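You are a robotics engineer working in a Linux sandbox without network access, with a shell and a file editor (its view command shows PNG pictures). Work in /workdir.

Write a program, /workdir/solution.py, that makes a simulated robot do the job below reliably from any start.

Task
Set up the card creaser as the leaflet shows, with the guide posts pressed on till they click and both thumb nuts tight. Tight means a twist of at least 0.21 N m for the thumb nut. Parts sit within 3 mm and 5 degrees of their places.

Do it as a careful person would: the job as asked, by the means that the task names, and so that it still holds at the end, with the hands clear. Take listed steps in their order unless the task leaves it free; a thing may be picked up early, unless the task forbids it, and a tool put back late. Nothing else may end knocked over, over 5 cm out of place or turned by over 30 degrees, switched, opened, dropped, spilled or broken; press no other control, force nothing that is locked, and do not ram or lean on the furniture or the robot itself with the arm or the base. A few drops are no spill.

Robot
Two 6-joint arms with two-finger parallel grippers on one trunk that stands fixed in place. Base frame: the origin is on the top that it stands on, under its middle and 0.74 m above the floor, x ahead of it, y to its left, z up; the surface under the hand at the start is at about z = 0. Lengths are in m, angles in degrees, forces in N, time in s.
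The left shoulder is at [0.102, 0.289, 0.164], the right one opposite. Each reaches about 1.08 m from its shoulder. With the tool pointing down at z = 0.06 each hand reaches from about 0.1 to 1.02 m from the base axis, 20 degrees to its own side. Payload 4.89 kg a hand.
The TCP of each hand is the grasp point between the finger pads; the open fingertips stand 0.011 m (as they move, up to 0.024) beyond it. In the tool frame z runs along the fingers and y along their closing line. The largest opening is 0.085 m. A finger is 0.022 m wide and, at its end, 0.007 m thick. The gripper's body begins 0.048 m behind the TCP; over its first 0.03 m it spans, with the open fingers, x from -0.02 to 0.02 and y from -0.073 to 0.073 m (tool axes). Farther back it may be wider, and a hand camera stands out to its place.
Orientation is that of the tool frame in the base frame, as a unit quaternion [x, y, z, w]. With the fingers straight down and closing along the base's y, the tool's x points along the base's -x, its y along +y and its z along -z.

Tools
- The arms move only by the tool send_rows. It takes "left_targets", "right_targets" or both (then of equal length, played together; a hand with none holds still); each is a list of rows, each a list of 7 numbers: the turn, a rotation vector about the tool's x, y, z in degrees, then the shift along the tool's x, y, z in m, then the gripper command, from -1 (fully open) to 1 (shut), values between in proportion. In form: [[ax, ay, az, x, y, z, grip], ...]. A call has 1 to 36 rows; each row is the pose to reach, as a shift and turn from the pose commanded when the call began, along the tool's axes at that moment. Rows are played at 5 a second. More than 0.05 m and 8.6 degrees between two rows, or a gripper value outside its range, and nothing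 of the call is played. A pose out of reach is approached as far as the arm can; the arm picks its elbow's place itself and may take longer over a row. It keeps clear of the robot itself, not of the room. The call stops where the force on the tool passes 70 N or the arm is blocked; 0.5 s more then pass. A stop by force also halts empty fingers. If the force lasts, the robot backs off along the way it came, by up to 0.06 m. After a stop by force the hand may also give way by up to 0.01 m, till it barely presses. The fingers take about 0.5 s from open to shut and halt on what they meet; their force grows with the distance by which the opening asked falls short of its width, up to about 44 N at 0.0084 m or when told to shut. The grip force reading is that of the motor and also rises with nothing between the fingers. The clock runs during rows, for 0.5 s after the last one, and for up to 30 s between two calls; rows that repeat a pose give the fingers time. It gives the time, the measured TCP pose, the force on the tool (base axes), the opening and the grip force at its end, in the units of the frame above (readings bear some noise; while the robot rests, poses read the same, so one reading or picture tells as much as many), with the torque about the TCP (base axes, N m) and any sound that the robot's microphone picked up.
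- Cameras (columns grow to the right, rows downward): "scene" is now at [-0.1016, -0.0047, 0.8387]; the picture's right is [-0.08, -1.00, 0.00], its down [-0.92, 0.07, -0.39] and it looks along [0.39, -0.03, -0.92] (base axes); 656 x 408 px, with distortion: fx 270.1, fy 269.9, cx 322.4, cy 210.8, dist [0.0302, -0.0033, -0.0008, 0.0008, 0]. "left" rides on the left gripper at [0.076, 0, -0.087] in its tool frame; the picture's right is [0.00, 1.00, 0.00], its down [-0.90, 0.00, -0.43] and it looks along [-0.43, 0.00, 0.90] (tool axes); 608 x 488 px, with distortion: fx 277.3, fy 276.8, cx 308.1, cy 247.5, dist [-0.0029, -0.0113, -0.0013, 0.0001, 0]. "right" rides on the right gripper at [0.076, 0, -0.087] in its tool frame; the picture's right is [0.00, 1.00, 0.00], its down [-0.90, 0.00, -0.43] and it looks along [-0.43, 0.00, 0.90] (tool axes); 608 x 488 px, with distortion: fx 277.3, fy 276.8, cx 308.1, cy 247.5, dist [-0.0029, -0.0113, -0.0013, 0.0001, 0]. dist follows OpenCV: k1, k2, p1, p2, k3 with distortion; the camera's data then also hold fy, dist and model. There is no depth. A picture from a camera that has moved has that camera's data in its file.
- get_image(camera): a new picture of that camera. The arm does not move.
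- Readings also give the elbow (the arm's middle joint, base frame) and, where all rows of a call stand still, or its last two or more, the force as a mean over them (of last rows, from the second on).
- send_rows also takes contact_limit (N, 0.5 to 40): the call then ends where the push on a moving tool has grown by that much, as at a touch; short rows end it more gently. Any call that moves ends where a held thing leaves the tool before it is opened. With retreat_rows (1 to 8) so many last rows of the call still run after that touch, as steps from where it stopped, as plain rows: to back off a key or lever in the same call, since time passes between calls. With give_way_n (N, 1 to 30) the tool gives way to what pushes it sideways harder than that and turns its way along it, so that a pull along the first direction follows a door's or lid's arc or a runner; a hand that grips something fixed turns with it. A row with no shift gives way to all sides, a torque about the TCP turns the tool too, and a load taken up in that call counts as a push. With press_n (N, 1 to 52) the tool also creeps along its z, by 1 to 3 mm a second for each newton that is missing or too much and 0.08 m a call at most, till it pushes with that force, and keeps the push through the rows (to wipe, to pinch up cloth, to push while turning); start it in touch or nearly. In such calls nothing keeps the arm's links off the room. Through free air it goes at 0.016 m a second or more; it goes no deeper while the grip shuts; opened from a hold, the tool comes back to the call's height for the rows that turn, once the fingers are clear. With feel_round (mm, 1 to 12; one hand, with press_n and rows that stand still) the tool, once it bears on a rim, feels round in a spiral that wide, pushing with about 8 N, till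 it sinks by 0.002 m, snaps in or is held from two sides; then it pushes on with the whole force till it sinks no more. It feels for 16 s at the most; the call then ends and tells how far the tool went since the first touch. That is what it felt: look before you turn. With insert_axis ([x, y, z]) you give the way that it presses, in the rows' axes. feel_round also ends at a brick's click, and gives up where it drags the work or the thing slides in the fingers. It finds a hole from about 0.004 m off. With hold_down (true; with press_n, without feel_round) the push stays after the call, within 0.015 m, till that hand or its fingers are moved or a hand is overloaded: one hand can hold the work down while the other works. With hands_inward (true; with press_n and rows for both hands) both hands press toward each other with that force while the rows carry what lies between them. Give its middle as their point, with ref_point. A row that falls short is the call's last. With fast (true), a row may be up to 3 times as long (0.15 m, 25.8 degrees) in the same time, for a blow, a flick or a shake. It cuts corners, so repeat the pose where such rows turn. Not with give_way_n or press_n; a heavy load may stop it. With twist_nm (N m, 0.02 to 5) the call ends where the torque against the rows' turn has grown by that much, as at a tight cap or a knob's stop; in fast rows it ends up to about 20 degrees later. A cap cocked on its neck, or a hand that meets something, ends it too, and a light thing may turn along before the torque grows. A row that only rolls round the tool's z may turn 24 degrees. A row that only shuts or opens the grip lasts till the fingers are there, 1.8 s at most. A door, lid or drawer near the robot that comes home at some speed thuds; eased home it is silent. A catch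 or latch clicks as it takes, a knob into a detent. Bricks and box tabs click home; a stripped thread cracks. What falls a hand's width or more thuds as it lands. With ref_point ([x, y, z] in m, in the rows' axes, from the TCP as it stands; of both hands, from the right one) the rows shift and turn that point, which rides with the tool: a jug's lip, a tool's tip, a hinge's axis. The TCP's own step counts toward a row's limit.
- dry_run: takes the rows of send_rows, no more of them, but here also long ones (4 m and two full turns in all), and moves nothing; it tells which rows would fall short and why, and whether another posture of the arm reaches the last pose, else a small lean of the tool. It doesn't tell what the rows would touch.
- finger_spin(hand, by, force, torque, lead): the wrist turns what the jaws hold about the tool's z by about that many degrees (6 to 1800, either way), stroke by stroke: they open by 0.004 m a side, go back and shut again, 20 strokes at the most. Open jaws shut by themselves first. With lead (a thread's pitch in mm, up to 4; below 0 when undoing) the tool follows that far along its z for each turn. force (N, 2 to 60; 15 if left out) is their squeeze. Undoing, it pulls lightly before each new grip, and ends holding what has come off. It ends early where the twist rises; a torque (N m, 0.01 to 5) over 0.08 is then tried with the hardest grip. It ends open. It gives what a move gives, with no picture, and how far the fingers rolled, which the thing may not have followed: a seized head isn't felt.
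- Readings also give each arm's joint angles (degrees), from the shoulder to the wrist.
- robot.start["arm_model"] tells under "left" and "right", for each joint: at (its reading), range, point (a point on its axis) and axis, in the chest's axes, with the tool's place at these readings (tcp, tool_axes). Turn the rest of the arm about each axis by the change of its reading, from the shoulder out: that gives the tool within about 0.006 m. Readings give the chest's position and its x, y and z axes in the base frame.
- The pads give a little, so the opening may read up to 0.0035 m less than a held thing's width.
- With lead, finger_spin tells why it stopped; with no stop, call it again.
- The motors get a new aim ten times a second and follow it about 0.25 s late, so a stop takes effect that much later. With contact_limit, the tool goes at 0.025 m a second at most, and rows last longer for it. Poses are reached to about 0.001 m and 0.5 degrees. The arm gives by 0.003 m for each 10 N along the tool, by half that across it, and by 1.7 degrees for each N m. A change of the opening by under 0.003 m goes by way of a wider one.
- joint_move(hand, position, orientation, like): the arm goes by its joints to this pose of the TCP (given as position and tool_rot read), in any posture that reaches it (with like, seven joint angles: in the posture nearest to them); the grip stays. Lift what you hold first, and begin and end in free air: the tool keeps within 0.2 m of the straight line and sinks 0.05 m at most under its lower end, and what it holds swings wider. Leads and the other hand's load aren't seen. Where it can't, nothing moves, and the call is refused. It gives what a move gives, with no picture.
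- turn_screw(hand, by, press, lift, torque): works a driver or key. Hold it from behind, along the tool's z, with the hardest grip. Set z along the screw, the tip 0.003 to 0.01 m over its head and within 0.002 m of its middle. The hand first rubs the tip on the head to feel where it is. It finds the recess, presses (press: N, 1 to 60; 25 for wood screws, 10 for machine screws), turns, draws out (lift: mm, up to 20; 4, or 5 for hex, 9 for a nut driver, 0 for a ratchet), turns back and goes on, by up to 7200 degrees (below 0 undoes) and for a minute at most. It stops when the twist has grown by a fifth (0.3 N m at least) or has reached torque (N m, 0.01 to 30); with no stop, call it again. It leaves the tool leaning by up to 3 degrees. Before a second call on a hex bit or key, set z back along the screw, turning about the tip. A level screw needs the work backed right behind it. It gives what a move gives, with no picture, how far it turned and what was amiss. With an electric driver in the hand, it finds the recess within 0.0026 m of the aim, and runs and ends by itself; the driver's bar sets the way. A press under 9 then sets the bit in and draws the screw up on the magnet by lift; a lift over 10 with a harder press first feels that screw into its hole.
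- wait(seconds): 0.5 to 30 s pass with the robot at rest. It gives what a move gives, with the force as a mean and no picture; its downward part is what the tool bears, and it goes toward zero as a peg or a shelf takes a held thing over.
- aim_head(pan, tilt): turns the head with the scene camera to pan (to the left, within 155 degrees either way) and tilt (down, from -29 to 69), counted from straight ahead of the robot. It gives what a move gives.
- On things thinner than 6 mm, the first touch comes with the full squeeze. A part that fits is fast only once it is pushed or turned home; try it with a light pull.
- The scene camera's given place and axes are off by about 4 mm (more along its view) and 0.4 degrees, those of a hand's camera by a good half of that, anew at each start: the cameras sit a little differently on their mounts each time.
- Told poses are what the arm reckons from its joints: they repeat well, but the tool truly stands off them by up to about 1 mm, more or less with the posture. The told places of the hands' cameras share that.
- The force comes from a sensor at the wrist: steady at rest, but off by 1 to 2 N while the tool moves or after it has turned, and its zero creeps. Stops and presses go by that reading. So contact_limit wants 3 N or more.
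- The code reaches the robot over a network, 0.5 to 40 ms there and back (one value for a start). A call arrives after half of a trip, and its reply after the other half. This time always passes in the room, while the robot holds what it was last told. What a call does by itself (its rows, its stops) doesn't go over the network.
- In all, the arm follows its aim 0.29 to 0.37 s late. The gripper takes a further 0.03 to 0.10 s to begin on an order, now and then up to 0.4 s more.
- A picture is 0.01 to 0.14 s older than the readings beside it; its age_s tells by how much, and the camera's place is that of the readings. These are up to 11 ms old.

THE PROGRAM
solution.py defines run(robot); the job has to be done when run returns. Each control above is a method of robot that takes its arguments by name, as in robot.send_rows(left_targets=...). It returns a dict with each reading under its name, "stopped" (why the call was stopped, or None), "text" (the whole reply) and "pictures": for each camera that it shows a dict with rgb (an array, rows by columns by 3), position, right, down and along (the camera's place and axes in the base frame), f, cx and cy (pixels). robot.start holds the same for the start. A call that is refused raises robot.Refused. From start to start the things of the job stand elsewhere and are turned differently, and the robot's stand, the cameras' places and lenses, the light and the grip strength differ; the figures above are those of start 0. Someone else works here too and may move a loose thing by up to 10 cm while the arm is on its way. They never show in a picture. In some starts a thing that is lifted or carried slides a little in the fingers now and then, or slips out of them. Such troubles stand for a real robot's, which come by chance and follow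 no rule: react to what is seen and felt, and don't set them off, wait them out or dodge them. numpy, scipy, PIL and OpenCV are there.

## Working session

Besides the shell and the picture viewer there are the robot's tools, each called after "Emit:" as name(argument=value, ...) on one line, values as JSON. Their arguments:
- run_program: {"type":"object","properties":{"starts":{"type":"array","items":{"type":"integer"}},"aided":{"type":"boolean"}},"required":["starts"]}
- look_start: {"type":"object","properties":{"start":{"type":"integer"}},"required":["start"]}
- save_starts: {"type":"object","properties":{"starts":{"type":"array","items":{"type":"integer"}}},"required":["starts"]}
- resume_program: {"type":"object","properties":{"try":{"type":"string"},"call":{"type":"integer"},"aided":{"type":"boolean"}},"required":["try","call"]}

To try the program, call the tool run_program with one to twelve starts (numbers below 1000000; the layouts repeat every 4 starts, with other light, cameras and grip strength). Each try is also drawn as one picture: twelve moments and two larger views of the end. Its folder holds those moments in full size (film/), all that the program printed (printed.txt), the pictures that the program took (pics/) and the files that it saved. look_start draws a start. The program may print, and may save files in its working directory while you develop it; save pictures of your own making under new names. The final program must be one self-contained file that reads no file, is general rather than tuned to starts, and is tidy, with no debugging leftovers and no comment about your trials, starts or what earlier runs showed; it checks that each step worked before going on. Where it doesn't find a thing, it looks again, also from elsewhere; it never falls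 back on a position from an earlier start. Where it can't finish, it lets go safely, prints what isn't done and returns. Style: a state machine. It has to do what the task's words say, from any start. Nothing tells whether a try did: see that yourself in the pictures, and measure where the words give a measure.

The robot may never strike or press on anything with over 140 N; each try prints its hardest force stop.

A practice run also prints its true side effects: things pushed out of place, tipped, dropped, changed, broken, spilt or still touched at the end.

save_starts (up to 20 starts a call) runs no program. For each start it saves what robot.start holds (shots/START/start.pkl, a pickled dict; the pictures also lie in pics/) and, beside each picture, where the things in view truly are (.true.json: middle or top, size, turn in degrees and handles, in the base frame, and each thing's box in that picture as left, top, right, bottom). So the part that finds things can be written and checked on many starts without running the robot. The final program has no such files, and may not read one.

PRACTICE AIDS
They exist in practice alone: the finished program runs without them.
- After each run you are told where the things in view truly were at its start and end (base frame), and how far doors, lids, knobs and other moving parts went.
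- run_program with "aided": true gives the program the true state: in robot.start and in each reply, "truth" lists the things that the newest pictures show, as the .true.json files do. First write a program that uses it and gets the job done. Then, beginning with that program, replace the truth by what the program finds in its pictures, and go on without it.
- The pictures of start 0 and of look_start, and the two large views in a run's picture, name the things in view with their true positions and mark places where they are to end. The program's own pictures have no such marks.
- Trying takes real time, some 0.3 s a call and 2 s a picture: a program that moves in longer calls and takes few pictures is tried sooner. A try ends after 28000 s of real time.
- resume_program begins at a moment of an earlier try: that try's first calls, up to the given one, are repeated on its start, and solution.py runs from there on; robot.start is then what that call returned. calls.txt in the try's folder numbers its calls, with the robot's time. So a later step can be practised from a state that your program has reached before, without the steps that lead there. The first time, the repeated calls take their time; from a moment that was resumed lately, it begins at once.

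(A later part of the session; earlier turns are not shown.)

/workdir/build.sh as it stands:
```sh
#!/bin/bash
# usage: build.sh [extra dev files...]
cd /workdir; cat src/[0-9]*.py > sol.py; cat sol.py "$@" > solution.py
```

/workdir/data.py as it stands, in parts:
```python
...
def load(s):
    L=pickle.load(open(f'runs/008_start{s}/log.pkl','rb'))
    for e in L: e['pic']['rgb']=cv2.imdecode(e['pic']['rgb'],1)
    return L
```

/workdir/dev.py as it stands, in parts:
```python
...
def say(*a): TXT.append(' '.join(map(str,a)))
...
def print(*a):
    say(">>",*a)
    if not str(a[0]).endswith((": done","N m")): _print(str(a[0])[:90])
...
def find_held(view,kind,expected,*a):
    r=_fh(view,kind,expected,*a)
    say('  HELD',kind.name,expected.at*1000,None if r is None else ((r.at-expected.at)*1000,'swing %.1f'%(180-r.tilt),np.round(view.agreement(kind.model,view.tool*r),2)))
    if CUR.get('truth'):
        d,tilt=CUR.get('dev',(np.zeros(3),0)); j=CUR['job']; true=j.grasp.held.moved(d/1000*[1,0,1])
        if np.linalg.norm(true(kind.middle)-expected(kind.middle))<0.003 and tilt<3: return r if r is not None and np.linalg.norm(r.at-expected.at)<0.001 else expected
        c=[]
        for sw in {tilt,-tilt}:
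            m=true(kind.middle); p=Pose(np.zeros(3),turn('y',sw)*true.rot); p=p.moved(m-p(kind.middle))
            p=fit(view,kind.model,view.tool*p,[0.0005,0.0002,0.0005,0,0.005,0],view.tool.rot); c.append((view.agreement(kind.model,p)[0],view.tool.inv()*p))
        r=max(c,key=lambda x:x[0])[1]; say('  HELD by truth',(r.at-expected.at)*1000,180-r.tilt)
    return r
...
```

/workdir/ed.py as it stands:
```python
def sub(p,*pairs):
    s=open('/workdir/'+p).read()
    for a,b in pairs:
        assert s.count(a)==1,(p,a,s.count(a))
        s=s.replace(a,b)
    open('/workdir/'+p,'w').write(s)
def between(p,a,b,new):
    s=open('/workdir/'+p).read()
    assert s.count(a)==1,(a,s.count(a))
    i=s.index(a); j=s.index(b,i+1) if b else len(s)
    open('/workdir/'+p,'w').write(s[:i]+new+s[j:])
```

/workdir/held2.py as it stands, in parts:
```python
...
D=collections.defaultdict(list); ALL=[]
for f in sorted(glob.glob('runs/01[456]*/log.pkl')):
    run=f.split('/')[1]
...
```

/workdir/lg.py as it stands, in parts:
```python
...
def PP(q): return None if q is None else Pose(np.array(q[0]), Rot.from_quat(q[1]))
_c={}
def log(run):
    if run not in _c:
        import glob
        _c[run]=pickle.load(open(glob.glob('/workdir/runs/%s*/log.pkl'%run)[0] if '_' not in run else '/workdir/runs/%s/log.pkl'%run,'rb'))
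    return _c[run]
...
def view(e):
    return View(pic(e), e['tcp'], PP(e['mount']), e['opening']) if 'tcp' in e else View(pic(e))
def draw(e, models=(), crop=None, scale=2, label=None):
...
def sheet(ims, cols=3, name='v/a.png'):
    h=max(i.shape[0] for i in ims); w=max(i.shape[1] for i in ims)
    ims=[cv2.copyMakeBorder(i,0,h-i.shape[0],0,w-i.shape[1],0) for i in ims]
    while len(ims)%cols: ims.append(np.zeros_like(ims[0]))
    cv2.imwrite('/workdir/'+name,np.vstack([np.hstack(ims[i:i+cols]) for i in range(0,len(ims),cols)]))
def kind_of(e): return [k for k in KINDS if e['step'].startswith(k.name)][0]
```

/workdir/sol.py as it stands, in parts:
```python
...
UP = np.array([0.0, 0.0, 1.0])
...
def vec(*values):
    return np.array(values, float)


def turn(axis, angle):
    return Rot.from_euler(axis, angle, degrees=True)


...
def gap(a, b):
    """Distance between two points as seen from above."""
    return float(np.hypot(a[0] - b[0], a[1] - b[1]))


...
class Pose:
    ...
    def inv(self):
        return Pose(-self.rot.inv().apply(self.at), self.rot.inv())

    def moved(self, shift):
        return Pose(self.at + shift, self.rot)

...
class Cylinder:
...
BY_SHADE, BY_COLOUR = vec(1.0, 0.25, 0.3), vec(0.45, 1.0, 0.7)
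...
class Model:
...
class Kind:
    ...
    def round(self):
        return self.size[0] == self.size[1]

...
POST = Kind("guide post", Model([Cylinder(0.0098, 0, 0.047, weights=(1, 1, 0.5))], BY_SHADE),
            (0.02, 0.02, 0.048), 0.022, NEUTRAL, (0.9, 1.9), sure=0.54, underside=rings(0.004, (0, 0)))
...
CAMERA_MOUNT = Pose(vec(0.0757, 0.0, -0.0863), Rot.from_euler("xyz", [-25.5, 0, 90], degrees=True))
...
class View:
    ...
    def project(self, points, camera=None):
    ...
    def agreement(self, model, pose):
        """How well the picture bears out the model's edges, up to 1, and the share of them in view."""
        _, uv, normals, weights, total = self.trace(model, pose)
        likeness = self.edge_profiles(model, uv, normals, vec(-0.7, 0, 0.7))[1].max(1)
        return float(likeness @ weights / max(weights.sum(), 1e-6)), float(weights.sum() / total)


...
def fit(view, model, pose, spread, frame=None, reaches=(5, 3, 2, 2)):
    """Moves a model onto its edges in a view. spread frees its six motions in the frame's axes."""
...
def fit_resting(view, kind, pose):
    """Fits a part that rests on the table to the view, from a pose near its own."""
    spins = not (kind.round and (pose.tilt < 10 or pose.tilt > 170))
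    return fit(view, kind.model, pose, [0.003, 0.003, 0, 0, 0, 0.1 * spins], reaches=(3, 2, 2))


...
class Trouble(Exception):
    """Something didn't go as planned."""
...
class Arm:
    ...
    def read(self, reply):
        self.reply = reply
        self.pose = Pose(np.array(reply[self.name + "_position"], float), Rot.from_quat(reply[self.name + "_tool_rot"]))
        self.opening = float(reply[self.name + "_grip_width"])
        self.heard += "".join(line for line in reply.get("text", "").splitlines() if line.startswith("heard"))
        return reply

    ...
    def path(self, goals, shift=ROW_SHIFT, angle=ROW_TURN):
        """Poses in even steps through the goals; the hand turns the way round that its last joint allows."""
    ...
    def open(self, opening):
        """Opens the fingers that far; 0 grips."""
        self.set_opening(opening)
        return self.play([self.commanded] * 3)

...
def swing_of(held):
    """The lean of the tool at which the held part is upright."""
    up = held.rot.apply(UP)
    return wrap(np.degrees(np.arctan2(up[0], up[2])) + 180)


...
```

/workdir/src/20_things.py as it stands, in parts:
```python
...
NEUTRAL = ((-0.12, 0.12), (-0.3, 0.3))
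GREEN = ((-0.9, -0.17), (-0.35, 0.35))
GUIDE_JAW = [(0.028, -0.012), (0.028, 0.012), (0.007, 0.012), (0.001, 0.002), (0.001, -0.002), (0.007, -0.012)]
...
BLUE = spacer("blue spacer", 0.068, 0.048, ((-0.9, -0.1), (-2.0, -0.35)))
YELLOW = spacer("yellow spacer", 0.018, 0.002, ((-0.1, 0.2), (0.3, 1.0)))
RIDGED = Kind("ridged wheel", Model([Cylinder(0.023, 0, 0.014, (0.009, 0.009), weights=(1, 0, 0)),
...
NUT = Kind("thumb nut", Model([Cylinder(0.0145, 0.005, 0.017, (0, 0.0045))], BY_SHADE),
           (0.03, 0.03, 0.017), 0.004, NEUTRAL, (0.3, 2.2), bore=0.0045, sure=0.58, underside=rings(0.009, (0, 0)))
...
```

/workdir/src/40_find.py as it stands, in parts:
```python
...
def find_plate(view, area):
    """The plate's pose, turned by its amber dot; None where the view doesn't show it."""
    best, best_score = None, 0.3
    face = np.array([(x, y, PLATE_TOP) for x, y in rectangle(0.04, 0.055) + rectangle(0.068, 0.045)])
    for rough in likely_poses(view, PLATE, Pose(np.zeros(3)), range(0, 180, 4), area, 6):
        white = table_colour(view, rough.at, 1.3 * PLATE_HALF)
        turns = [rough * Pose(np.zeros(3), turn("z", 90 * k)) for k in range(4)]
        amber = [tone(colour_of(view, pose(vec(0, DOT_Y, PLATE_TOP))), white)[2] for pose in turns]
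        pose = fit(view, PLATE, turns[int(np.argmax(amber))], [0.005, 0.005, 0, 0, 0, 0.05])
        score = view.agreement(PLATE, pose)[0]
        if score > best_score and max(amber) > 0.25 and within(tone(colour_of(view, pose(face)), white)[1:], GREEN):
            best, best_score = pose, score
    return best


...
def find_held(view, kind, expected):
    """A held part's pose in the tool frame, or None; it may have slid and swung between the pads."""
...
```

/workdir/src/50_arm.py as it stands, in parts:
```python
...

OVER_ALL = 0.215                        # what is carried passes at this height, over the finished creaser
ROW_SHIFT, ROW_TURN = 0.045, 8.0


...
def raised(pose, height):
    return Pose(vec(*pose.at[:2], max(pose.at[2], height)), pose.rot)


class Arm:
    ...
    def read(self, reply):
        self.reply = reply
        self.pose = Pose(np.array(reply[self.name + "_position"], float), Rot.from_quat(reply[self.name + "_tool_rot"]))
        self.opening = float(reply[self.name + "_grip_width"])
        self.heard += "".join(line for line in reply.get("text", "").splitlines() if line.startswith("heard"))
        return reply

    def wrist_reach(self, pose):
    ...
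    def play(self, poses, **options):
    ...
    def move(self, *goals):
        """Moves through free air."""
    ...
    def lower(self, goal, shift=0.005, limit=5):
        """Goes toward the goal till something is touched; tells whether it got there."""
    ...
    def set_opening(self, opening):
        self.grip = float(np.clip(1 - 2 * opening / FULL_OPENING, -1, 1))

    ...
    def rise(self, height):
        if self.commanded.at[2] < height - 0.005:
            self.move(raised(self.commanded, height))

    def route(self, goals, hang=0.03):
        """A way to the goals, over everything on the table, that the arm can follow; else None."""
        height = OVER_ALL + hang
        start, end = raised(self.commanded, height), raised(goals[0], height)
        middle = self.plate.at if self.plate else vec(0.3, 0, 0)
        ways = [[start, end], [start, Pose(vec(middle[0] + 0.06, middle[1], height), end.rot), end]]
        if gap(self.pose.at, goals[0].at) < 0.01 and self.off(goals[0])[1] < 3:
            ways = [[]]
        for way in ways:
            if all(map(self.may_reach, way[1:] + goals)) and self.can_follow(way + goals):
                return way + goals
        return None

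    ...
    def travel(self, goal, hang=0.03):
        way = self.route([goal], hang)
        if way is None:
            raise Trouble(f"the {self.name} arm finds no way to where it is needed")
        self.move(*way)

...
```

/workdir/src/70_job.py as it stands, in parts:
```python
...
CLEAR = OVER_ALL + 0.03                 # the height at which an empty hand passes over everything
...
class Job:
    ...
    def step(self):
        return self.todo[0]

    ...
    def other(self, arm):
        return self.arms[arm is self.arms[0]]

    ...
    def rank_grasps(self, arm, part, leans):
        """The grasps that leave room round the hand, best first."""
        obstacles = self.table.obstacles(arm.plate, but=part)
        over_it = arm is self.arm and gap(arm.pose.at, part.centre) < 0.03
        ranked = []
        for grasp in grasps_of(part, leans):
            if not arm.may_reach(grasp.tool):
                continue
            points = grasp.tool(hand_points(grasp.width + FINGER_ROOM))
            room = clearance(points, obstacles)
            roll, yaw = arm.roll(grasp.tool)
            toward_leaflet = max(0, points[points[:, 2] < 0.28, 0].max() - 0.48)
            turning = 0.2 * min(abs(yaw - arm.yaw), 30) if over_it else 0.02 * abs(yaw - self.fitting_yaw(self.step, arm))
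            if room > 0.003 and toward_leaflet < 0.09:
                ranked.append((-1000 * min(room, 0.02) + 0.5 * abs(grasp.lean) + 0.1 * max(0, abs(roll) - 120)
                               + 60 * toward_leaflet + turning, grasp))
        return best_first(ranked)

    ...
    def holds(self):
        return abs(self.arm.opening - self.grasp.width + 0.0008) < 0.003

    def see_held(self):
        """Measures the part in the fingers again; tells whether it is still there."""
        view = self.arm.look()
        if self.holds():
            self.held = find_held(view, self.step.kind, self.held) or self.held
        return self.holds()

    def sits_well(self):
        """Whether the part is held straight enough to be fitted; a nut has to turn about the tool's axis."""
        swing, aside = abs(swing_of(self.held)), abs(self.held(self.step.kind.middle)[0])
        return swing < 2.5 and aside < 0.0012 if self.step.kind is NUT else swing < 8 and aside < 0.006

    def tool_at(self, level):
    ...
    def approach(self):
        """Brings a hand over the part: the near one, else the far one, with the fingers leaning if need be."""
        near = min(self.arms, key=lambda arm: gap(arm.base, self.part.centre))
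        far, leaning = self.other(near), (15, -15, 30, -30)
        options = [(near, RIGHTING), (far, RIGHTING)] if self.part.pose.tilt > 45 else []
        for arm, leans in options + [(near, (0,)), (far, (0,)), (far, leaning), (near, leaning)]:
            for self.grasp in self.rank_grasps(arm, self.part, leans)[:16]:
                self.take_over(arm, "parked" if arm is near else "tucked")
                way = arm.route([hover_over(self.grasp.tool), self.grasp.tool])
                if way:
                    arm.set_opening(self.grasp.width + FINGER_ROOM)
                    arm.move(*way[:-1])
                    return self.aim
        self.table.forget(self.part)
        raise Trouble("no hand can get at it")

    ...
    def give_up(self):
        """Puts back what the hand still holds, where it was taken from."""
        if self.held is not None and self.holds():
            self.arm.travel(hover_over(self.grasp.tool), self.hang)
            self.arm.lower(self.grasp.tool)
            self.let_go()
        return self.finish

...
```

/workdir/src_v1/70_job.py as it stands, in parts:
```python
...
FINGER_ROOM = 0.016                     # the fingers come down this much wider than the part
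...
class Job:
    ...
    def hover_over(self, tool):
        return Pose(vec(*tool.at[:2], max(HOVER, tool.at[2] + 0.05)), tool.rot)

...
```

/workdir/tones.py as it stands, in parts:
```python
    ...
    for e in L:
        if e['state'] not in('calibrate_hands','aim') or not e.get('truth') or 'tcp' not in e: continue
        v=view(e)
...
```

View /workdir/v/a.png

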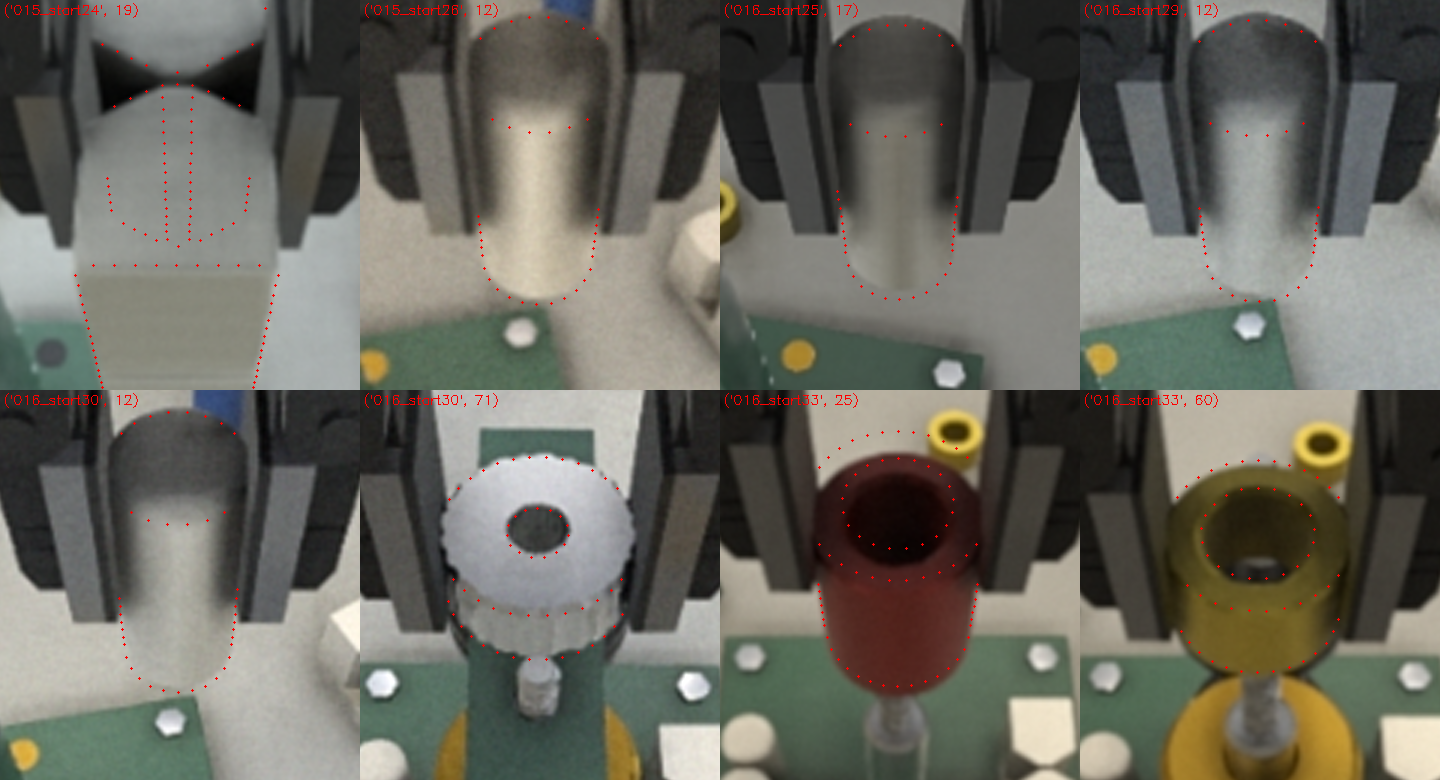

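```bash
cd /workdir && cat > held4.py <<'E'
from lg import *
ims=[]
for run,i in [('015_start26',12),('016_start25',17),('016_start29',12),('016_start30',12)]:
    L=log(run)
    for e in (L[i-2],L[i-1]):
        k=kind_of(e); v=view(e); p=fit_resting(v,k,PP(e['part'])); c=v.project(p(k.middle))[0]
        t=min([t for t in e['truth'] if t['name']==k.name],key=lambda t:gap(t['centre'],p.at))
        print(run,e['state'],v.tool.rot.inv().apply(p(k.middle)-t['centre'])*1000)
        w=60 if e['state']=='pick' else 30
        ims.append(draw(e,[(k.model,p,(0,0,255))],(c[0]-w,c[1]-w*7/6,c[0]+w,c[1]+w),180//w,run+e['state']))
sheet(ims,4)
E
python3 held4.py; for r in 016_start25 016_start29; do sed -n '/== choose/,$p' runs/$r/log.txt | grep -A7 "== fit_part guide post" | cut -c1-200; done
```

```text
015_start26 aim [ 0.3561  0.175  -0.0011]
015_start26 pick [ 0.9899  0.1499 -0.0026]
016_start25 aim [ 0.4268 -0.696   0.0047]
016_start25 pick [ 1.6925 -0.4699 -0.0045]
016_start29 aim [0.5115 0.6667 0.0028]
016_start29 pick [1.5449 0.9711 0.0059]
016_start30 aim [-0.2285 -0.8724 -0.0021]
016_start30 pick [ 0.6685 -0.6986  0.0006]
== fit_part guide post on the black side 1
  #60 106.3 r 1  [0.3007, 0.0392, 0.2598] yaw 79.6 tilt 0.1 F [-1.6, 1.7, 5.0] Tz -0.09 w 0.02 
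  #61 114.2 r 36 {'contact_limit': 5} [0.3006, 0.0379, 0.0826] yaw 79.6 tilt 0.1 F [0.2, 0.1, 0.3] Tz 0.01 w 0.02 
  #62 115.1 r 1 {'contact_limit': 5} [0.3007, 0.0381, 0.0775] yaw 79.6 tilt 0.1 F [0.1, 0.1, -0.3] Tz 0.02 w 0.02 
  #63 118.1 r 11 {'contact_limit': 4} [0.3006, 0.0383, 0.0597] yaw 79.6 tilt 0.1 F [0.3, 0.8, -2.7] Tz 0.0 w 0.0196 ['heard: snap', 'stopped in row 11 (right hand): TOUCH']
  #64 119.3 r 2 {'contact_limit': 4} [0.3006, 0.0383, 0.0597] yaw 79.6 tilt 0.1 F [-0.1, -0.1, 0.3] Tz 0.01 w 0.0196 ['stopped in row 2 (right hand): TOUCH']
  #65 120.8 r 3  [0.3006, 0.0383, 0.0597] yaw 79.6 tilt 0.1 F [-0.05, 0.03, 0.05] Tz 0.0 w 0.0283 
== check guide post on the black side 1
--
== fit_part guide post on the amber side 2
      true slide [-2.7 -0.7  0.2] 0
  #95 165.2 r 1  [0.3018, 0.0603, 0.2606] yaw 100.9 tilt 0.3 F [-2.2, 1.7, 3.6] Tz -0.07 w 0.02 
  #96 173.1 r 36 {'contact_limit': 5} [0.3019, 0.0608, 0.0822] yaw 100.9 tilt 0.2 F [0.5, -0.4, 0.6] Tz 0.0 w 0.02 
  #97 174.0 r 1 {'contact_limit': 5} [0.3007, 0.0609, 0.0781] yaw 100.9 tilt 0.3 F [0.4, -0.3, -0.4] Tz 0.0 w 0.02 
  #98 175.9 r 11 {'contact_limit': 4} [0.3007, 0.0602, 0.0685] yaw 100.9 tilt 0.2 F [0.5, -0.4, 0.2] Tz 0.03 w 0.02 ['stopped in row 7 (right hand): TOUCH']
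  #99 177.1 r 7 {'contact_limit': 4} [0.3007, 0.0601, 0.0684] yaw 100.9 tilt 0.2 F [0.3, -0.6, 0.2] Tz 0.0 w 0.02 ['stopped in row 3 (right hand): TOUCH']
  #100 179.2 r 7 {'press_n': 16} [0.301, 0.0594, 0.0595] yaw 100.7 tilt 0.3 F [-0.19, -1.89, 9.75] Tz 0.0 w 0.02 ['heard: snap']
== fit_part guide post on the black side 1
  #60 105.0 r 1  [0.3025, 0.0396, 0.2602] yaw 79.0 tilt 0.1 F [-3.5, 1.1, -6.8] Tz -0.04 w 0.02 
  #61 112.8 r 36 {'contact_limit': 5} [0.3024, 0.0392, 0.0819] yaw 79.4 tilt 0.2 F [0.3, 0.3, 0.3] Tz 0.0 w 0.02 
  #62 113.7 r 1 {'contact_limit': 5} [0.3023, 0.0393, 0.0774] yaw 79.4 tilt 0.2 F [-0.1, -0.2, -0.7] Tz 0.0 w 0.02 
  #63 115.5 r 11 {'contact_limit': 4} [0.3023, 0.0394, 0.0686] yaw 79.4 tilt 0.2 F [0.3, -0.1, 0.5] Tz 0.0 w 0.02 ['stopped in row 7 (right hand): TOUCH']
  #64 116.6 r 7 {'contact_limit': 4} [0.302, 0.0394, 0.0685] yaw 79.4 tilt 0.2 F [0.0, -1.1, -0.1] Tz -0.01 w 0.02 ['stopped in row 3 (right hand): TOUCH']
  #65 118.6 r 7 {'press_n': 16} [0.3023, 0.0401, 0.067] yaw 79.4 tilt 0.0 F [-2.76, -2.86, 14.42] Tz 0.0 w 0.0197 
  #66 121.5 r 3 {'press_n': 20, 'feel_round': 3} [0.3013, 0.0373, 0.0592] yaw 79.3 tilt 1.6 F [-2.1, -3.42, 9.45] Tz -0.03 w 0.0197 ['the right tool went since the first touch: [-0.0011, -0.0025, -0.0
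--
== fit_part guide post on the amber side 2
  #97 163.2 r 1  [0.3022, 0.0603, 0.2616] yaw -79.7 tilt 0.2 F [1.1, -0.3, 1.0] Tz 0.01 w 0.02 
  #98 171.0 r 36 {'contact_limit': 5} [0.3025, 0.0601, 0.0826] yaw -79.7 tilt 0.3 F [0.0, 0.6, 0.0] Tz 0.02 w 0.02 
  #99 171.8 r 1 {'contact_limit': 5} [0.3027, 0.0599, 0.0791] yaw -79.7 tilt 0.3 F [0.3, 2.3, 0.9] Tz -0.01 w 0.02 
  #100 173.6 r 12 {'contact_limit': 4} [0.3024, 0.06, 0.0708] yaw -79.7 tilt 0.3 F [0.3, 1.7, -1.5] Tz -0.01 w 0.02 ['stopped in row 6 (right hand): TOUCH']
  #101 174.7 r 7 {'contact_limit': 4} [0.3026, 0.0602, 0.0697] yaw -79.7 tilt 0.1 F [-0.3, 1.2, 0.2] Tz 0.0 w 0.02 ['stopped in row 3 (right hand): TOUCH']
  #102 176.7 r 7 {'press_n': 16} [0.3016, 0.0614, 0.06] yaw -79.6 tilt 0.3 F [-2.35, 2.77, 8.69] Tz 0.01 w 0.02 ['heard: snap']
  #103 178.6 r 3  [0.3015, 0.0615, 0.06] yaw -79.6 tilt 0.1 F [0.06, 0.04, 0.42] Tz -0.01 w 0.0284 
```

View /workdir/v/a.png

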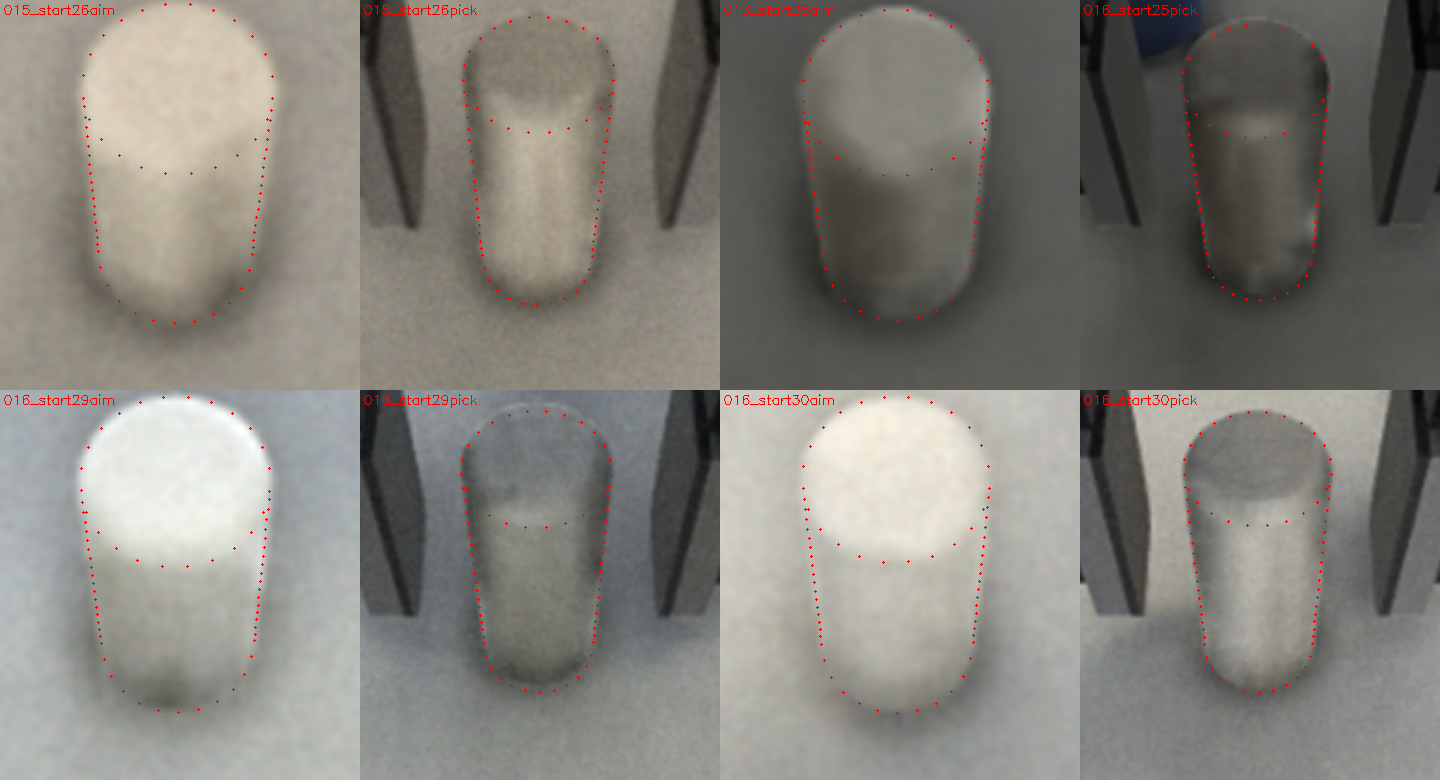

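```bash
cd /workdir && cat > post1.py <<'E'
from lg import *
import glob, lg, os, dataclasses
if not os.path.exists('posts.pkl'):
    A=[]
    for f in sorted(glob.glob('runs/01[456]*/log.pkl')):
        A+=[e for e in log(f.split('/')[1]) if (e['step'] or '').startswith('guide post') and 'tcp' in e and e.get('truth')]
        lg._c.clear()
    pickle.dump(A,open('posts.pkl','wb'))
A=pickle.load(open('posts.pkl','rb')); V=[view(e) for e in A]
def test(name,m):
    k=dataclasses.replace(POST,model=m); D={}
    for e,v in zip(A,V):
        T=[t for t in e['truth'] if t['name']==k.name]
        if not T: continue
        if e['state'] in('aim','pick'):
            p=PP(e['part']); t=min(T,key=lambda t:gap(t['centre'],p.at))
            if gap(t['centre'],p.at)>0.003: continue
            p=fit_resting(v,k,p)
        elif e['state']=='carry':
            p=v.tool*PP(e['held']); t=min(T,key=lambda t:np.linalg.norm(t['centre']-p.at)); p=fit(v,m,p,[0.002,0.0003,0,0,0,0],v.tool.rot,reaches=(4,3,2,2))
        elif e['state']=='calibrate_hands':
            for t in T:
                p=fit_resting(v,k,Pose(vec(*t['centre'][:2],0))); s,sh=v.agreement(m,p)
                if sh>0.9: D.setdefault('cal',[]).append((0,s))
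            continue
        else: continue
        D.setdefault(e['state'],[]).append((v.tool.rot.inv().apply(p(k.middle)-t['centre'])[0]*1000,v.agreement(m,p)[0]))
    print('%-22s'%name,' | '.join('%s dx %.2f±%.2f s %.2f %.2f'%(s,np.mean(np.array(a)[:,0]),np.std(np.array(a)[:,0]),np.percentile(np.array(a)[:,1],10),np.mean(np.array(a)[:,1])) for s,a in D.items()))
test('now',POST.model)
for r,z in ((0.0092,0.048),(0.0088,0.048),(0.0094,0.0478),(0.009,0.0485)):
  for rim in (0.5,0.25):
    test(str((r,z,rim)),Model([Cylinder(r,z,z,weights=(1,0,0)),Cylinder(0.0098,0.0005,0.046,weights=(0,1,rim))],BY_SHADE))
E
python3 post1.py
```

```text
bash:  4646 Killed                     python3 post1.py
```

```bash
cd /workdir && free -m | head -2 && python3 - <<'E'
s=open('post1.py').read()
s=s[:s.index("A=pickle.load(open('posts.pkl','rb'));")]+'''A=pickle.load(open('posts.pkl','rb'))
M={'now':POST.model}
for r,z in ((0.0092,0.048),(0.0088,0.048),(0.0094,0.0478),(0.009,0.0485)):
  for rim in (0.5,0.25): M[str((r,z,rim))]=Model([Cylinder(r,z,z,weights=(1,0,0)),Cylinder(0.0098,0.0005,0.046,weights=(0,1,rim))],BY_SHADE)
DD={n:{} for n in M}
for e in A:
  v=view(e); T=[t for t in e['truth'] if t['name']==POST.name]
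  if not T: continue
  for n,m in M.items():
        k=dataclasses.replace(POST,model=m); D=DD[n]
        if e['state'] in('aim','pick'):
            p=PP(e['part']); t=min(T,key=lambda t:gap(t['centre'],p.at))
            if gap(t['centre'],p.at)>0.003: continue
            p=fit_resting(v,k,p)
        elif e['state']=='carry':
            p=v.tool*PP(e['held']); t=min(T,key=lambda t:np.linalg.norm(t['centre']-p.at)); p=fit(v,m,p,[0.002,0.0003,0,0,0,0],v.tool.rot,reaches=(4,3,2,2))
        elif e['state']=='calibrate_hands':
            for t in T:
                p=fit_resting(v,k,Pose(vec(*t['centre'][:2],0))); s,sh=v.agreement(m,p)
                if sh>0.9: D.setdefault('cal',[]).append((0,s))
            continue
        else: continue
        D.setdefault(e['state'],[]).append((v.tool.rot.inv().apply(p(k.middle)-t['centre'])[0]*1000,v.agreement(m,p)[0]))
for name,D in DD.items():
    print('%-22s'%name,' | '.join('%s dx %.2f±%.2f s %.2f %.2f'%(s,np.mean(np.array(a)[:,0]),np.std(np.array(a)[:,0]),np.percentile(np.array(a)[:,1],10),np.mean(np.array(a)[:,1])) for s,a in D.items()))
'''
open('post1.py','w').write(s)
E
ls -la posts.pkl; python3 post1.py
```

```text
               total        used        free      shared  buff/cache   available
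Mem:            3984         266        3817          13          49        3718
-rw-r--r-- 1 agent agent 160192096 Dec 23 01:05 posts.pkl
now                    cal dx 0.00±0.00 s 0.42 0.64 | aim dx 0.23±0.45 s 0.34 0.56 | pick dx 0.75±0.46 s 0.63 0.70 | carry dx 0.27±0.46 s 0.32 0.41
(0.0092, 0.048, 0.5)   cal dx 0.00±0.00 s 0.42 0.64 | aim dx 0.42±0.49 s 0.34 0.55 | pick dx 0.87±0.38 s 0.61 0.68 | carry dx 0.57±0.47 s 0.32 0.41
(0.0092, 0.048, 0.25)  cal dx 0.00±0.00 s 0.39 0.63 | aim dx 0.41±0.54 s 0.34 0.56 | pick dx 0.92±0.44 s 0.62 0.69 | carry dx 0.60±0.49 s 0.29 0.39
(0.0088, 0.048, 0.5)   cal dx 0.00±0.00 s 0.42 0.63 | aim dx 0.03±0.75 s 0.32 0.53 | pick dx 0.57±0.52 s 0.60 0.67 | carry dx 0.25±0.47 s 0.37 0.45
(0.0088, 0.048, 0.25)  cal dx 0.00±0.00 s 0.40 0.63 | aim dx 0.05±0.78 s 0.32 0.54 | pick dx 0.57±0.53 s 0.60 0.68 | carry dx 0.21±0.52 s 0.34 0.42
(0.0094, 0.0478, 0.5)  cal dx 0.00±0.00 s 0.40 0.64 | aim dx 0.46±0.49 s 0.33 0.56 | pick dx 0.92±0.38 s 0.63 0.69 | carry dx 0.59±0.47 s 0.32 0.40
(0.0094, 0.0478, 0.25) cal dx 0.00±0.00 s 0.38 0.63 | aim dx 0.47±0.50 s 0.34 0.56 | pick dx 0.97±0.44 s 0.64 0.70 | carry dx 0.62±0.48 s 0.28 0.38
(0.009, 0.0485, 0.5)   cal dx 0.00±0.00 s 0.39 0.63 | aim dx 0.38±0.57 s 0.32 0.54 | pick dx 1.13±0.40 s 0.63 0.68 | carry dx 0.83±0.48 s 0.34 0.44
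(0.009, 0.0485, 0.25)  cal dx 0.00±0.00 s 0.34 0.63 | aim dx 0.40±0.58 s 0.33 0.55 | pick dx 1.16±0.42 s 0.63 0.68 | carry dx 0.89±0.50 s 0.33 0.43
```

```bash
cd /workdir && python3 - <<'E'
from ed import *
between('src/40_find.py','def find_held',None,'''def find_held(view, kind, expected):
    """A held part's pose in the tool frame. It counts as sunk, or as swung, only where that suits the picture better."""
    def best_fit(xs, zs, spread):
        poses = [fit(view, kind.model, view.tool * expected.moved(vec(x, 0, z)), spread, view.tool.rot, (4, 3, 2, 2))
                 for x, z in product(xs, zs)]
        pose = max(poses, key=lambda pose: view.agreement(kind.model, pose)[0])
        return view.agreement(kind.model, pose)[0], view.tool.inv() * pose

    score, held = best_fit([0], [0], [0.002, 0.0003, 0, 0, 0, 0])
    sunk_score, sunk = best_fit([0], (0.002, 0.005, 0.008, 0.012), [0, 0.0003, 0.003, 0, 0, 0])
    if sunk_score > score + (-0.05 if held.at[0] > expected.at[0] + 0.001 else 0.1):
        score, held = sunk_score, sunk
    swung_score, swung = best_fit((-0.005, 0, 0.005), (-0.003, 0.002, 0.007), [0.003, 0.0003, 0.003, 0, 0.08, 0])
    if swung_score > max(score + 0.2, 0.8 * kind.sure):
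        return swung
    return held if score > 0.4 * kind.sure else expected
''')
E
./build.sh dev.py; cat > held5.py <<'E'
from lg import *
import collections
ALL=pickle.load(open('held.pkl','rb'))
D=collections.defaultdict(list)
cases=((0,0,0),(0,-0.0025,0),(0,-0.005,0),(0,-0.009,0),(0.004,0,0),(-0.004,-0.003,0),(0,-0.002,10))
for n,e in enumerate(ALL):
    k=kind_of(e); v=view(e); h=PP(e['held'])
    if e['run']==('016_start33',25): print('real',(find_held(v,k,h).at-h.at)*1000); continue
    out=[]
    for c,(dx,dz,sw) in enumerate(cases):
        if c and n%3: out.append([np.nan]*3); continue
        m=h(k.middle); p=Pose(np.zeros(3),turn('y',sw)*h.rot); p=p.moved(m-p(k.middle)+vec(dx,0,dz))
        r=find_held(v,k,p); out.append(np.r_[(r.at-h.at)[::2]*1000,swing_of(r)])
    D[k.name].append(out)
    if np.abs(out[0]).max()>1.0: print(e['run'],k.name,np.round(out[0],1))
for k,a in D.items():
    a=np.array(a); print('%-14s'%k,' | '.join('%.1f %.1f %2.0f'%tuple(np.nanpercentile(np.abs(a[:,c]),80,axis=0)) for c in range(len(cases))))
E
time python3 held5.py
```

```text
('014_start20', 33) grooved wheel [-0.  -0.   1.1]
('015_start26', 16) guide post [-1.1  0.   0. ]
('016_start25', 17) guide post [-1.7  0.   0. ]
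('016_start29', 12) guide post [-1.2  0.   0. ]
('016_start29', 17) guide post [-1.6  0.   0. ]
('016_start33', 12) guide post [-1.1  0.   0. ]
real [ 0.     -0.0316  4.9864]
guide post     0.8 0.0  0 | 0.6 2.5  0 | 0.0 0.7  0 | 0.0 0.7  0 | 4.0 2.7  3 | 4.0 3.8  0 | 4.2 1.5 10
card guide     0.5 0.0  0 | 0.0 0.2  0 | 0.0 0.2  0 | 0.0 0.2  0 | 0.4 0.6  1 | 4.0 4.0  0 | 3.6 2.3 10
red spacer     0.2 0.0  0 | 0.6 2.5  0 | 0.0 0.2  0 | 0.0 0.3  0 | 1.4 1.6  1 | 4.0 5.1  0 | 2.9 1.7  3
grooved wheel  0.2 0.0  0 | 0.5 2.5  0 | 0.0 0.3  0 | 0.0 0.2  0 | 2.2 1.3  2 | 4.0 3.4  0 | 2.3 1.4  2
ridged wheel   0.2 0.0  0 | 0.0 0.2  0 | 0.0 0.3  0 | 0.0 0.5  0 | 1.6 1.4  2 | 4.0 3.7  0 | 2.2 1.9  2
blue spacer    0.2 0.0  0 | 0.8 2.5  0 | 0.0 0.2  0 | 0.0 0.2  0 | 0.7 0.7  1 | 4.0 4.6  0 | 5.9 2.6 10
yellow spacer  0.2 0.0  0 | 0.0 0.3  0 | 0.0 0.3  0 | 0.0 0.3  0 | 1.7 1.7  1 | 4.0 5.3  0 | 2.4 2.1 10
bridge bar     0.2 0.0  0 | 0.0 0.3  0 | 0.0 0.2  0 | 0.0 0.2  0 | 0.4 0.5  0 | 4.0 3.0  0 | 0.4 0.4  0
thumb nut      0.4 0.0  0 | 0.0 0.4  0 | 0.0 0.4  0 | 0.0 0.4  0 | 0.7 0.6  3 | 4.0 4.9  0 | 1.5 1.8 10
real	1m0.377s
user	0m58.761s
sys	0m0.837s
```

```bash
cd /workdir && python3 - <<'E'
from ed import *
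sub('src/20_things.py',('GREEN = ((-0.9, -0.17), (-0.35, 0.35))','GREEN = ((-0.9, -0.15), (-0.35, 0.35))\nGLOSSY_GREEN = ((-0.9, -0.07), (-0.35, 0.35))'),
    ('((-0.1, 0.2), (0.3, 1.0))','((-0.1, 0.27), (0.3, 1.0))'))
sub('src/40_find.py',('white)[1:], GREEN)','white)[1:], GLOSSY_GREEN)'))
sub('src/50_arm.py',
 ('OVER_ALL = 0.215                        # what is carried passes at this height, over the finished creaser\n',
  'OVER_ALL = 0.215                        # what is carried passes at this height, over the finished creaser\nOVER_LOOSE = 0.085                      # and at this height over the loose parts\n'),
 ('''        if self.commanded.at[2] < height - 0.005:
            self.move(raised(self.commanded, height))
''','''        """Goes straight up, as near to that height as the arm can."""
        if self.commanded.at[2] < height - 0.005:
            self.play(self.path([raised(self.commanded, height)]))
'''),
 ('''end.rot), end]]
''','''end.rot), end]]
        if gap(start.at, middle) > 0.17:
            nearer = middle + (start.at - middle) * 0.14 / gap(start.at, middle)
            ways.append([raised(self.commanded, OVER_LOOSE + hang), Pose(vec(*nearer[:2], height), start.rot), end])
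'''))
sub('src/70_job.py',
 ('''            turning = 0.2''','''            crowding = max(0, 0.25 - gap(grasp.tool(CAMERA_MOUNT.at), self.other(arm).base))
            turning = 0.2'''),
 ('+ 60 * toward_leaflet + turning','+ 60 * (toward_leaflet + crowding) + turning'),
 ('''        """Whether the part is held straight enough to be fitted; a nut has to turn about the tool's axis."""
        swing, aside = abs(swing_of(self.held)), abs(self.held(self.step.kind.middle)[0])
        return swing < 2.5 and aside < 0.0012 if self.step.kind is NUT else swing < 8 and aside < 0.006
''','''        """Whether the part is held straight and deep enough to be fitted; a nut has to turn about the tool's axis."""
        kind = self.step.kind
        aside, _, sunk = self.held(kind.middle) - self.grasp.held(kind.middle)
        limits = (2.5, 0.0012, 0.003) if kind is NUT else (4, 0.003, kind.height - kind.grip - 0.005)
        return all(np.abs([swing_of(self.held), aside, sunk]) < limits)
'''),
 ('find_held(view, self.step.kind, self.held) or self.held','find_held(view, self.step.kind, self.held)'),
 ('''                way = arm.route([hover_over(self.grasp.tool), self.grasp.tool])
                if way:
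                    arm.set_opening(self.grasp.width + FINGER_ROOM)
                    arm.move(*way[:-1])
''','''                way = arm.route([hover_over(self.grasp.tool), self.grasp.tool, raised(self.grasp.tool, CLEAR + 0.03)])
                if way:
                    arm.set_opening(self.grasp.width + FINGER_ROOM)
                    arm.move(*way[:-2])
'''),
 ('''        """Puts back what the hand still holds, where it was taken from."""
        if self.held is not None and self.holds():
            self.arm.travel(hover_over(self.grasp.tool), self.hang)
            self.arm.lower(self.grasp.tool)
''','''        """Puts down what the hand still holds, if it can where that was taken from."""
        arm = self.arm
        if self.held is not None and self.holds():
            arm.move(*(arm.route([hover_over(self.grasp.tool)], self.hang) or [arm.commanded]))
            arm.lower(arm.commanded.moved(UP * (self.grasp.tool.at[2] - arm.commanded.at[2])))
'''))
s=open('dev.py').read()
i=s.index("    if CUR.get('truth'):\n        d,tilt"); j=s.index("    return r\n_fr=")
open('dev.py','w').write(s[:i]+s[j:])
E
./build.sh dev.py; grep -n -B3 -A22 "== carry bridge" runs/016_start25/log.txt | cut -c1-210 | head -60
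```

```text
534-  #424 pic 67
535-  JUDGE [-0.0101 -0.4734  0.    ] [0.86 1.  ]
536-  #425 654.2 l 3  [0.3662, -0.0163, 0.0269] yaw -114.6 tilt 14.9 F [-0.5, -0.04, 1.79] Tz 0.0 w 0.0281 
537:== carry bridge bar 1
538-== set_down bridge bar 1
539-  #427 658.6 l 18  [0.418, -0.0136, 0.0467] yaw -69.6 tilt 15.0 F [-0.9, -1.3, -2.1] Tz 0.07 w 0.0281 
540-  #428 660.9 l 8 {'contact_limit': 4} [0.4184, -0.0142, 0.0267] yaw -69.6 tilt 15.0 F [-0.2, -0.2, 0.7] Tz 0.0 w 0.0281 ['stopped in row 8 (left hand): TOUCH']
541-  #429 662.0 l 2 {'contact_limit': 4} [0.4184, -0.0142, 0.0267] yaw -69.6 tilt 15.0 F [0.1, 0.1, 0.7] Tz -0.01 w 0.0281 ['stopped in row 2 (left hand): TOUCH']
542-  #430 663.5 l 3  [0.4184, -0.0142, 0.0267] yaw -69.6 tilt 15.0 F [-0.03, 0.08, 0.14] Tz 0.0 w 0.0363 
543-  #431 664.6 l 2  [0.4177, -0.0142, 0.1146] yaw -69.6 tilt 15.0 F [0.1, 0.2, -0.3] Tz -0.03 w 0.0363 
544-== choose bridge bar 1
545-== approach bridge bar 2
546-  part [ 0.42  -0.02   0.006] tilt 0 1.00
547-  #433 669.0 l 18  [0.4247, 0.4105, 0.3797] yaw 20.0 tilt 0.1 F [-3.8, -5.3, -4.0] Tz 0.06 w 0.0363 
548-  #434 673.5 r 19  [0.425, -0.4101, 0.3782] yaw -20.2 tilt 0.3 F [1.7, -2.0, -3.7] Tz 0.04 w 0.0851 
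549-  #436 678.6 r 21  [0.419, -0.019, 0.116] yaw 110.4 tilt 0.1 F [-0.9, -0.2, 0.5] Tz -0.02 w 0.0439 
550-== aim bridge bar 2
551-  part [ 0.42  -0.02   0.006] tilt 0 1.00
552-  #438 pic 68
553-== pick bridge bar 2
554-  part [ 0.42   -0.0199  0.006 ] tilt 0 0.94
555-  #440 680.9 r 1  [0.4204, -0.0202, 0.1152] yaw 110.8 tilt 0.2 F [-0.6, 0.1, 0.5] Tz -0.02 w 0.0439 
556-  #441 685.4 r 19 {'contact_limit': 5} [0.4208, -0.0199, 0.0245] yaw 110.8 tilt 0.2 F [0.2, -0.1, 0.2] Tz 0.0 w 0.0439 
557-  #443 pic 69
558-  JUDGE [0.0126 0.2394 0.    ] [0.93 1.  ]
559-  #444 688.0 r 3  [0.4208, -0.0199, 0.0246] yaw 110.8 tilt 0.2 F [0.1, -0.06, 0.11] Tz 0.0 w 0.0281 
560:== carry bridge bar 2
561-  #446 691.2 r 12  [0.2443, 0.0489, 0.2397] yaw 90.2 tilt 0.1 F [0.5, -0.4, -1.5] Tz 0.01 w 0.0281 
562-  #448 pic 70
563-  HELD bridge bar [-0.4395  0.     24.601 ] (array([ 0.0486, -0.0397,  0.    ]), 'swing 0.0', array([0.88, 0.81]))
564-== fit_part bridge bar 2
565-  #449 693.3 r 1  [0.2444, 0.0488, 0.2396] yaw 90.2 tilt 0.3 F [0.6, -0.2, -1.2] Tz 0.0 w 0.0281 
566-  #450 694.8 r 4 {'contact_limit': 5} [0.2451, 0.0496, 0.2211] yaw 90.2 tilt 0.3 F [-0.5, -0.1, -0.6] Tz 0.03 w 0.0281 
567-  #451 699.0 r 18 {'contact_limit': 4} [0.2451, 0.0496, 0.1907] yaw 90.2 tilt 0.1 F [0.2, 0.5, 0.4] Tz -0.01 w 0.0281 ['stopped in row 18 (right hand): TOUCH']
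568-  #452 700.2 r 3 {'contact_limit': 4} [0.2451, 0.0495, 0.1906] yaw 90.2 tilt 0.2 F [0.0, 0.0, -0.3] Tz 0.01 w 0.0281 ['stopped in row 3 (right hand): TOUCH']
569-  #453 701.9 r 3  [0.2451, 0.0495, 0.1906] yaw 90.2 tilt 0.2 F [-0.24, -0.16, -0.03] Tz 0.0 w 0.0363 
570-== check bridge bar 2
571-  #454 703.0 r 2  [0.2449, 0.0493, 0.2447] yaw 90.2 tilt 0.1 F [-0.6, -0.4, -0.6] Tz -0.02 w 0.0363 
572-  #456 704.9 r 4  [0.2448, -0.0013, 0.2451] yaw 90.2 tilt 0.1 F [-0.1, 0.1, 0.2] Tz -0.03 w 0.0851 
573-  #458 pic 71
574-  CHECK True [0.76 1.  ]
575->> bridge bar: done
576-== choose thumb nut on the amber side 0
577-== approach thumb nut on the amber side 1
578-  part [0.1335 0.2933 0.0085] tilt 0 0.90
579-  #460 710.0 r 16  [0.4252, -0.4112, 0.3799] yaw -19.8 tilt 0.3 F [0.8, -1.4, -3.7] Tz 0.03 w 0.0851 
580-  #461 714.3 l 18  [0.1343, 0.1563, 0.6995] yaw -45.3 tilt 0.2 F [-1.0, -2.0, -1.1] Tz 0.0 w 0.0363 
581-  #463 719.6 r 22  [0.1337, 0.2933, 0.1155] yaw 75.2 tilt 0.2 F [0.3, -0.1, -0.1] Tz -0.01 w 0.0465 
582-== aim thumb nut on the amber side 1
```

```bash
cd /workdir && cat > hook_drop.py <<'E'


def HOOK(j):
    seed=int(abs(j.arms[0].pose.at[0]*1e4+j.arms[1].pose.at[1]*1e4)+j.robot.start['pictures']['scene']['rgb'][:20,:20].sum())
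    rng=np.random.default_rng(seed); want=set(rng.choice(16,4,replace=False).tolist()); say('DROP at',want)
    play=Arm.play
    def p(self,poses,**o):
        n=len(j.table.done)
        if CUR['state']=='carry' and n in want and len(poses)>6:
            want.discard(n); k=int(rng.integers(1,len(poses)-1)); play(self,poses[:k]); g=self.grip
            self.set_opening(self.opening+0.006); play(self,[self.commanded]*2); self.grip=g; play(self,[self.commanded]*3)
            say('>> DROPPED',j.step,self.pose.at); return self.reply
        return play(self,poses,**o)
    Arm.play=p
    move=Arm.move
    def m(self,*g):
        if CUR['state']=='carry' and len(j.table.done) in want:
            self.play(self.path(list(g)))
            if len(j.table.done) not in want: raise Trouble('dropped for the test')
        return move(self,*g)
    Arm.move=m
E
./build.sh dev.py hook_drop.py; python3 -c "import solution"
```

```text
(no output)
```

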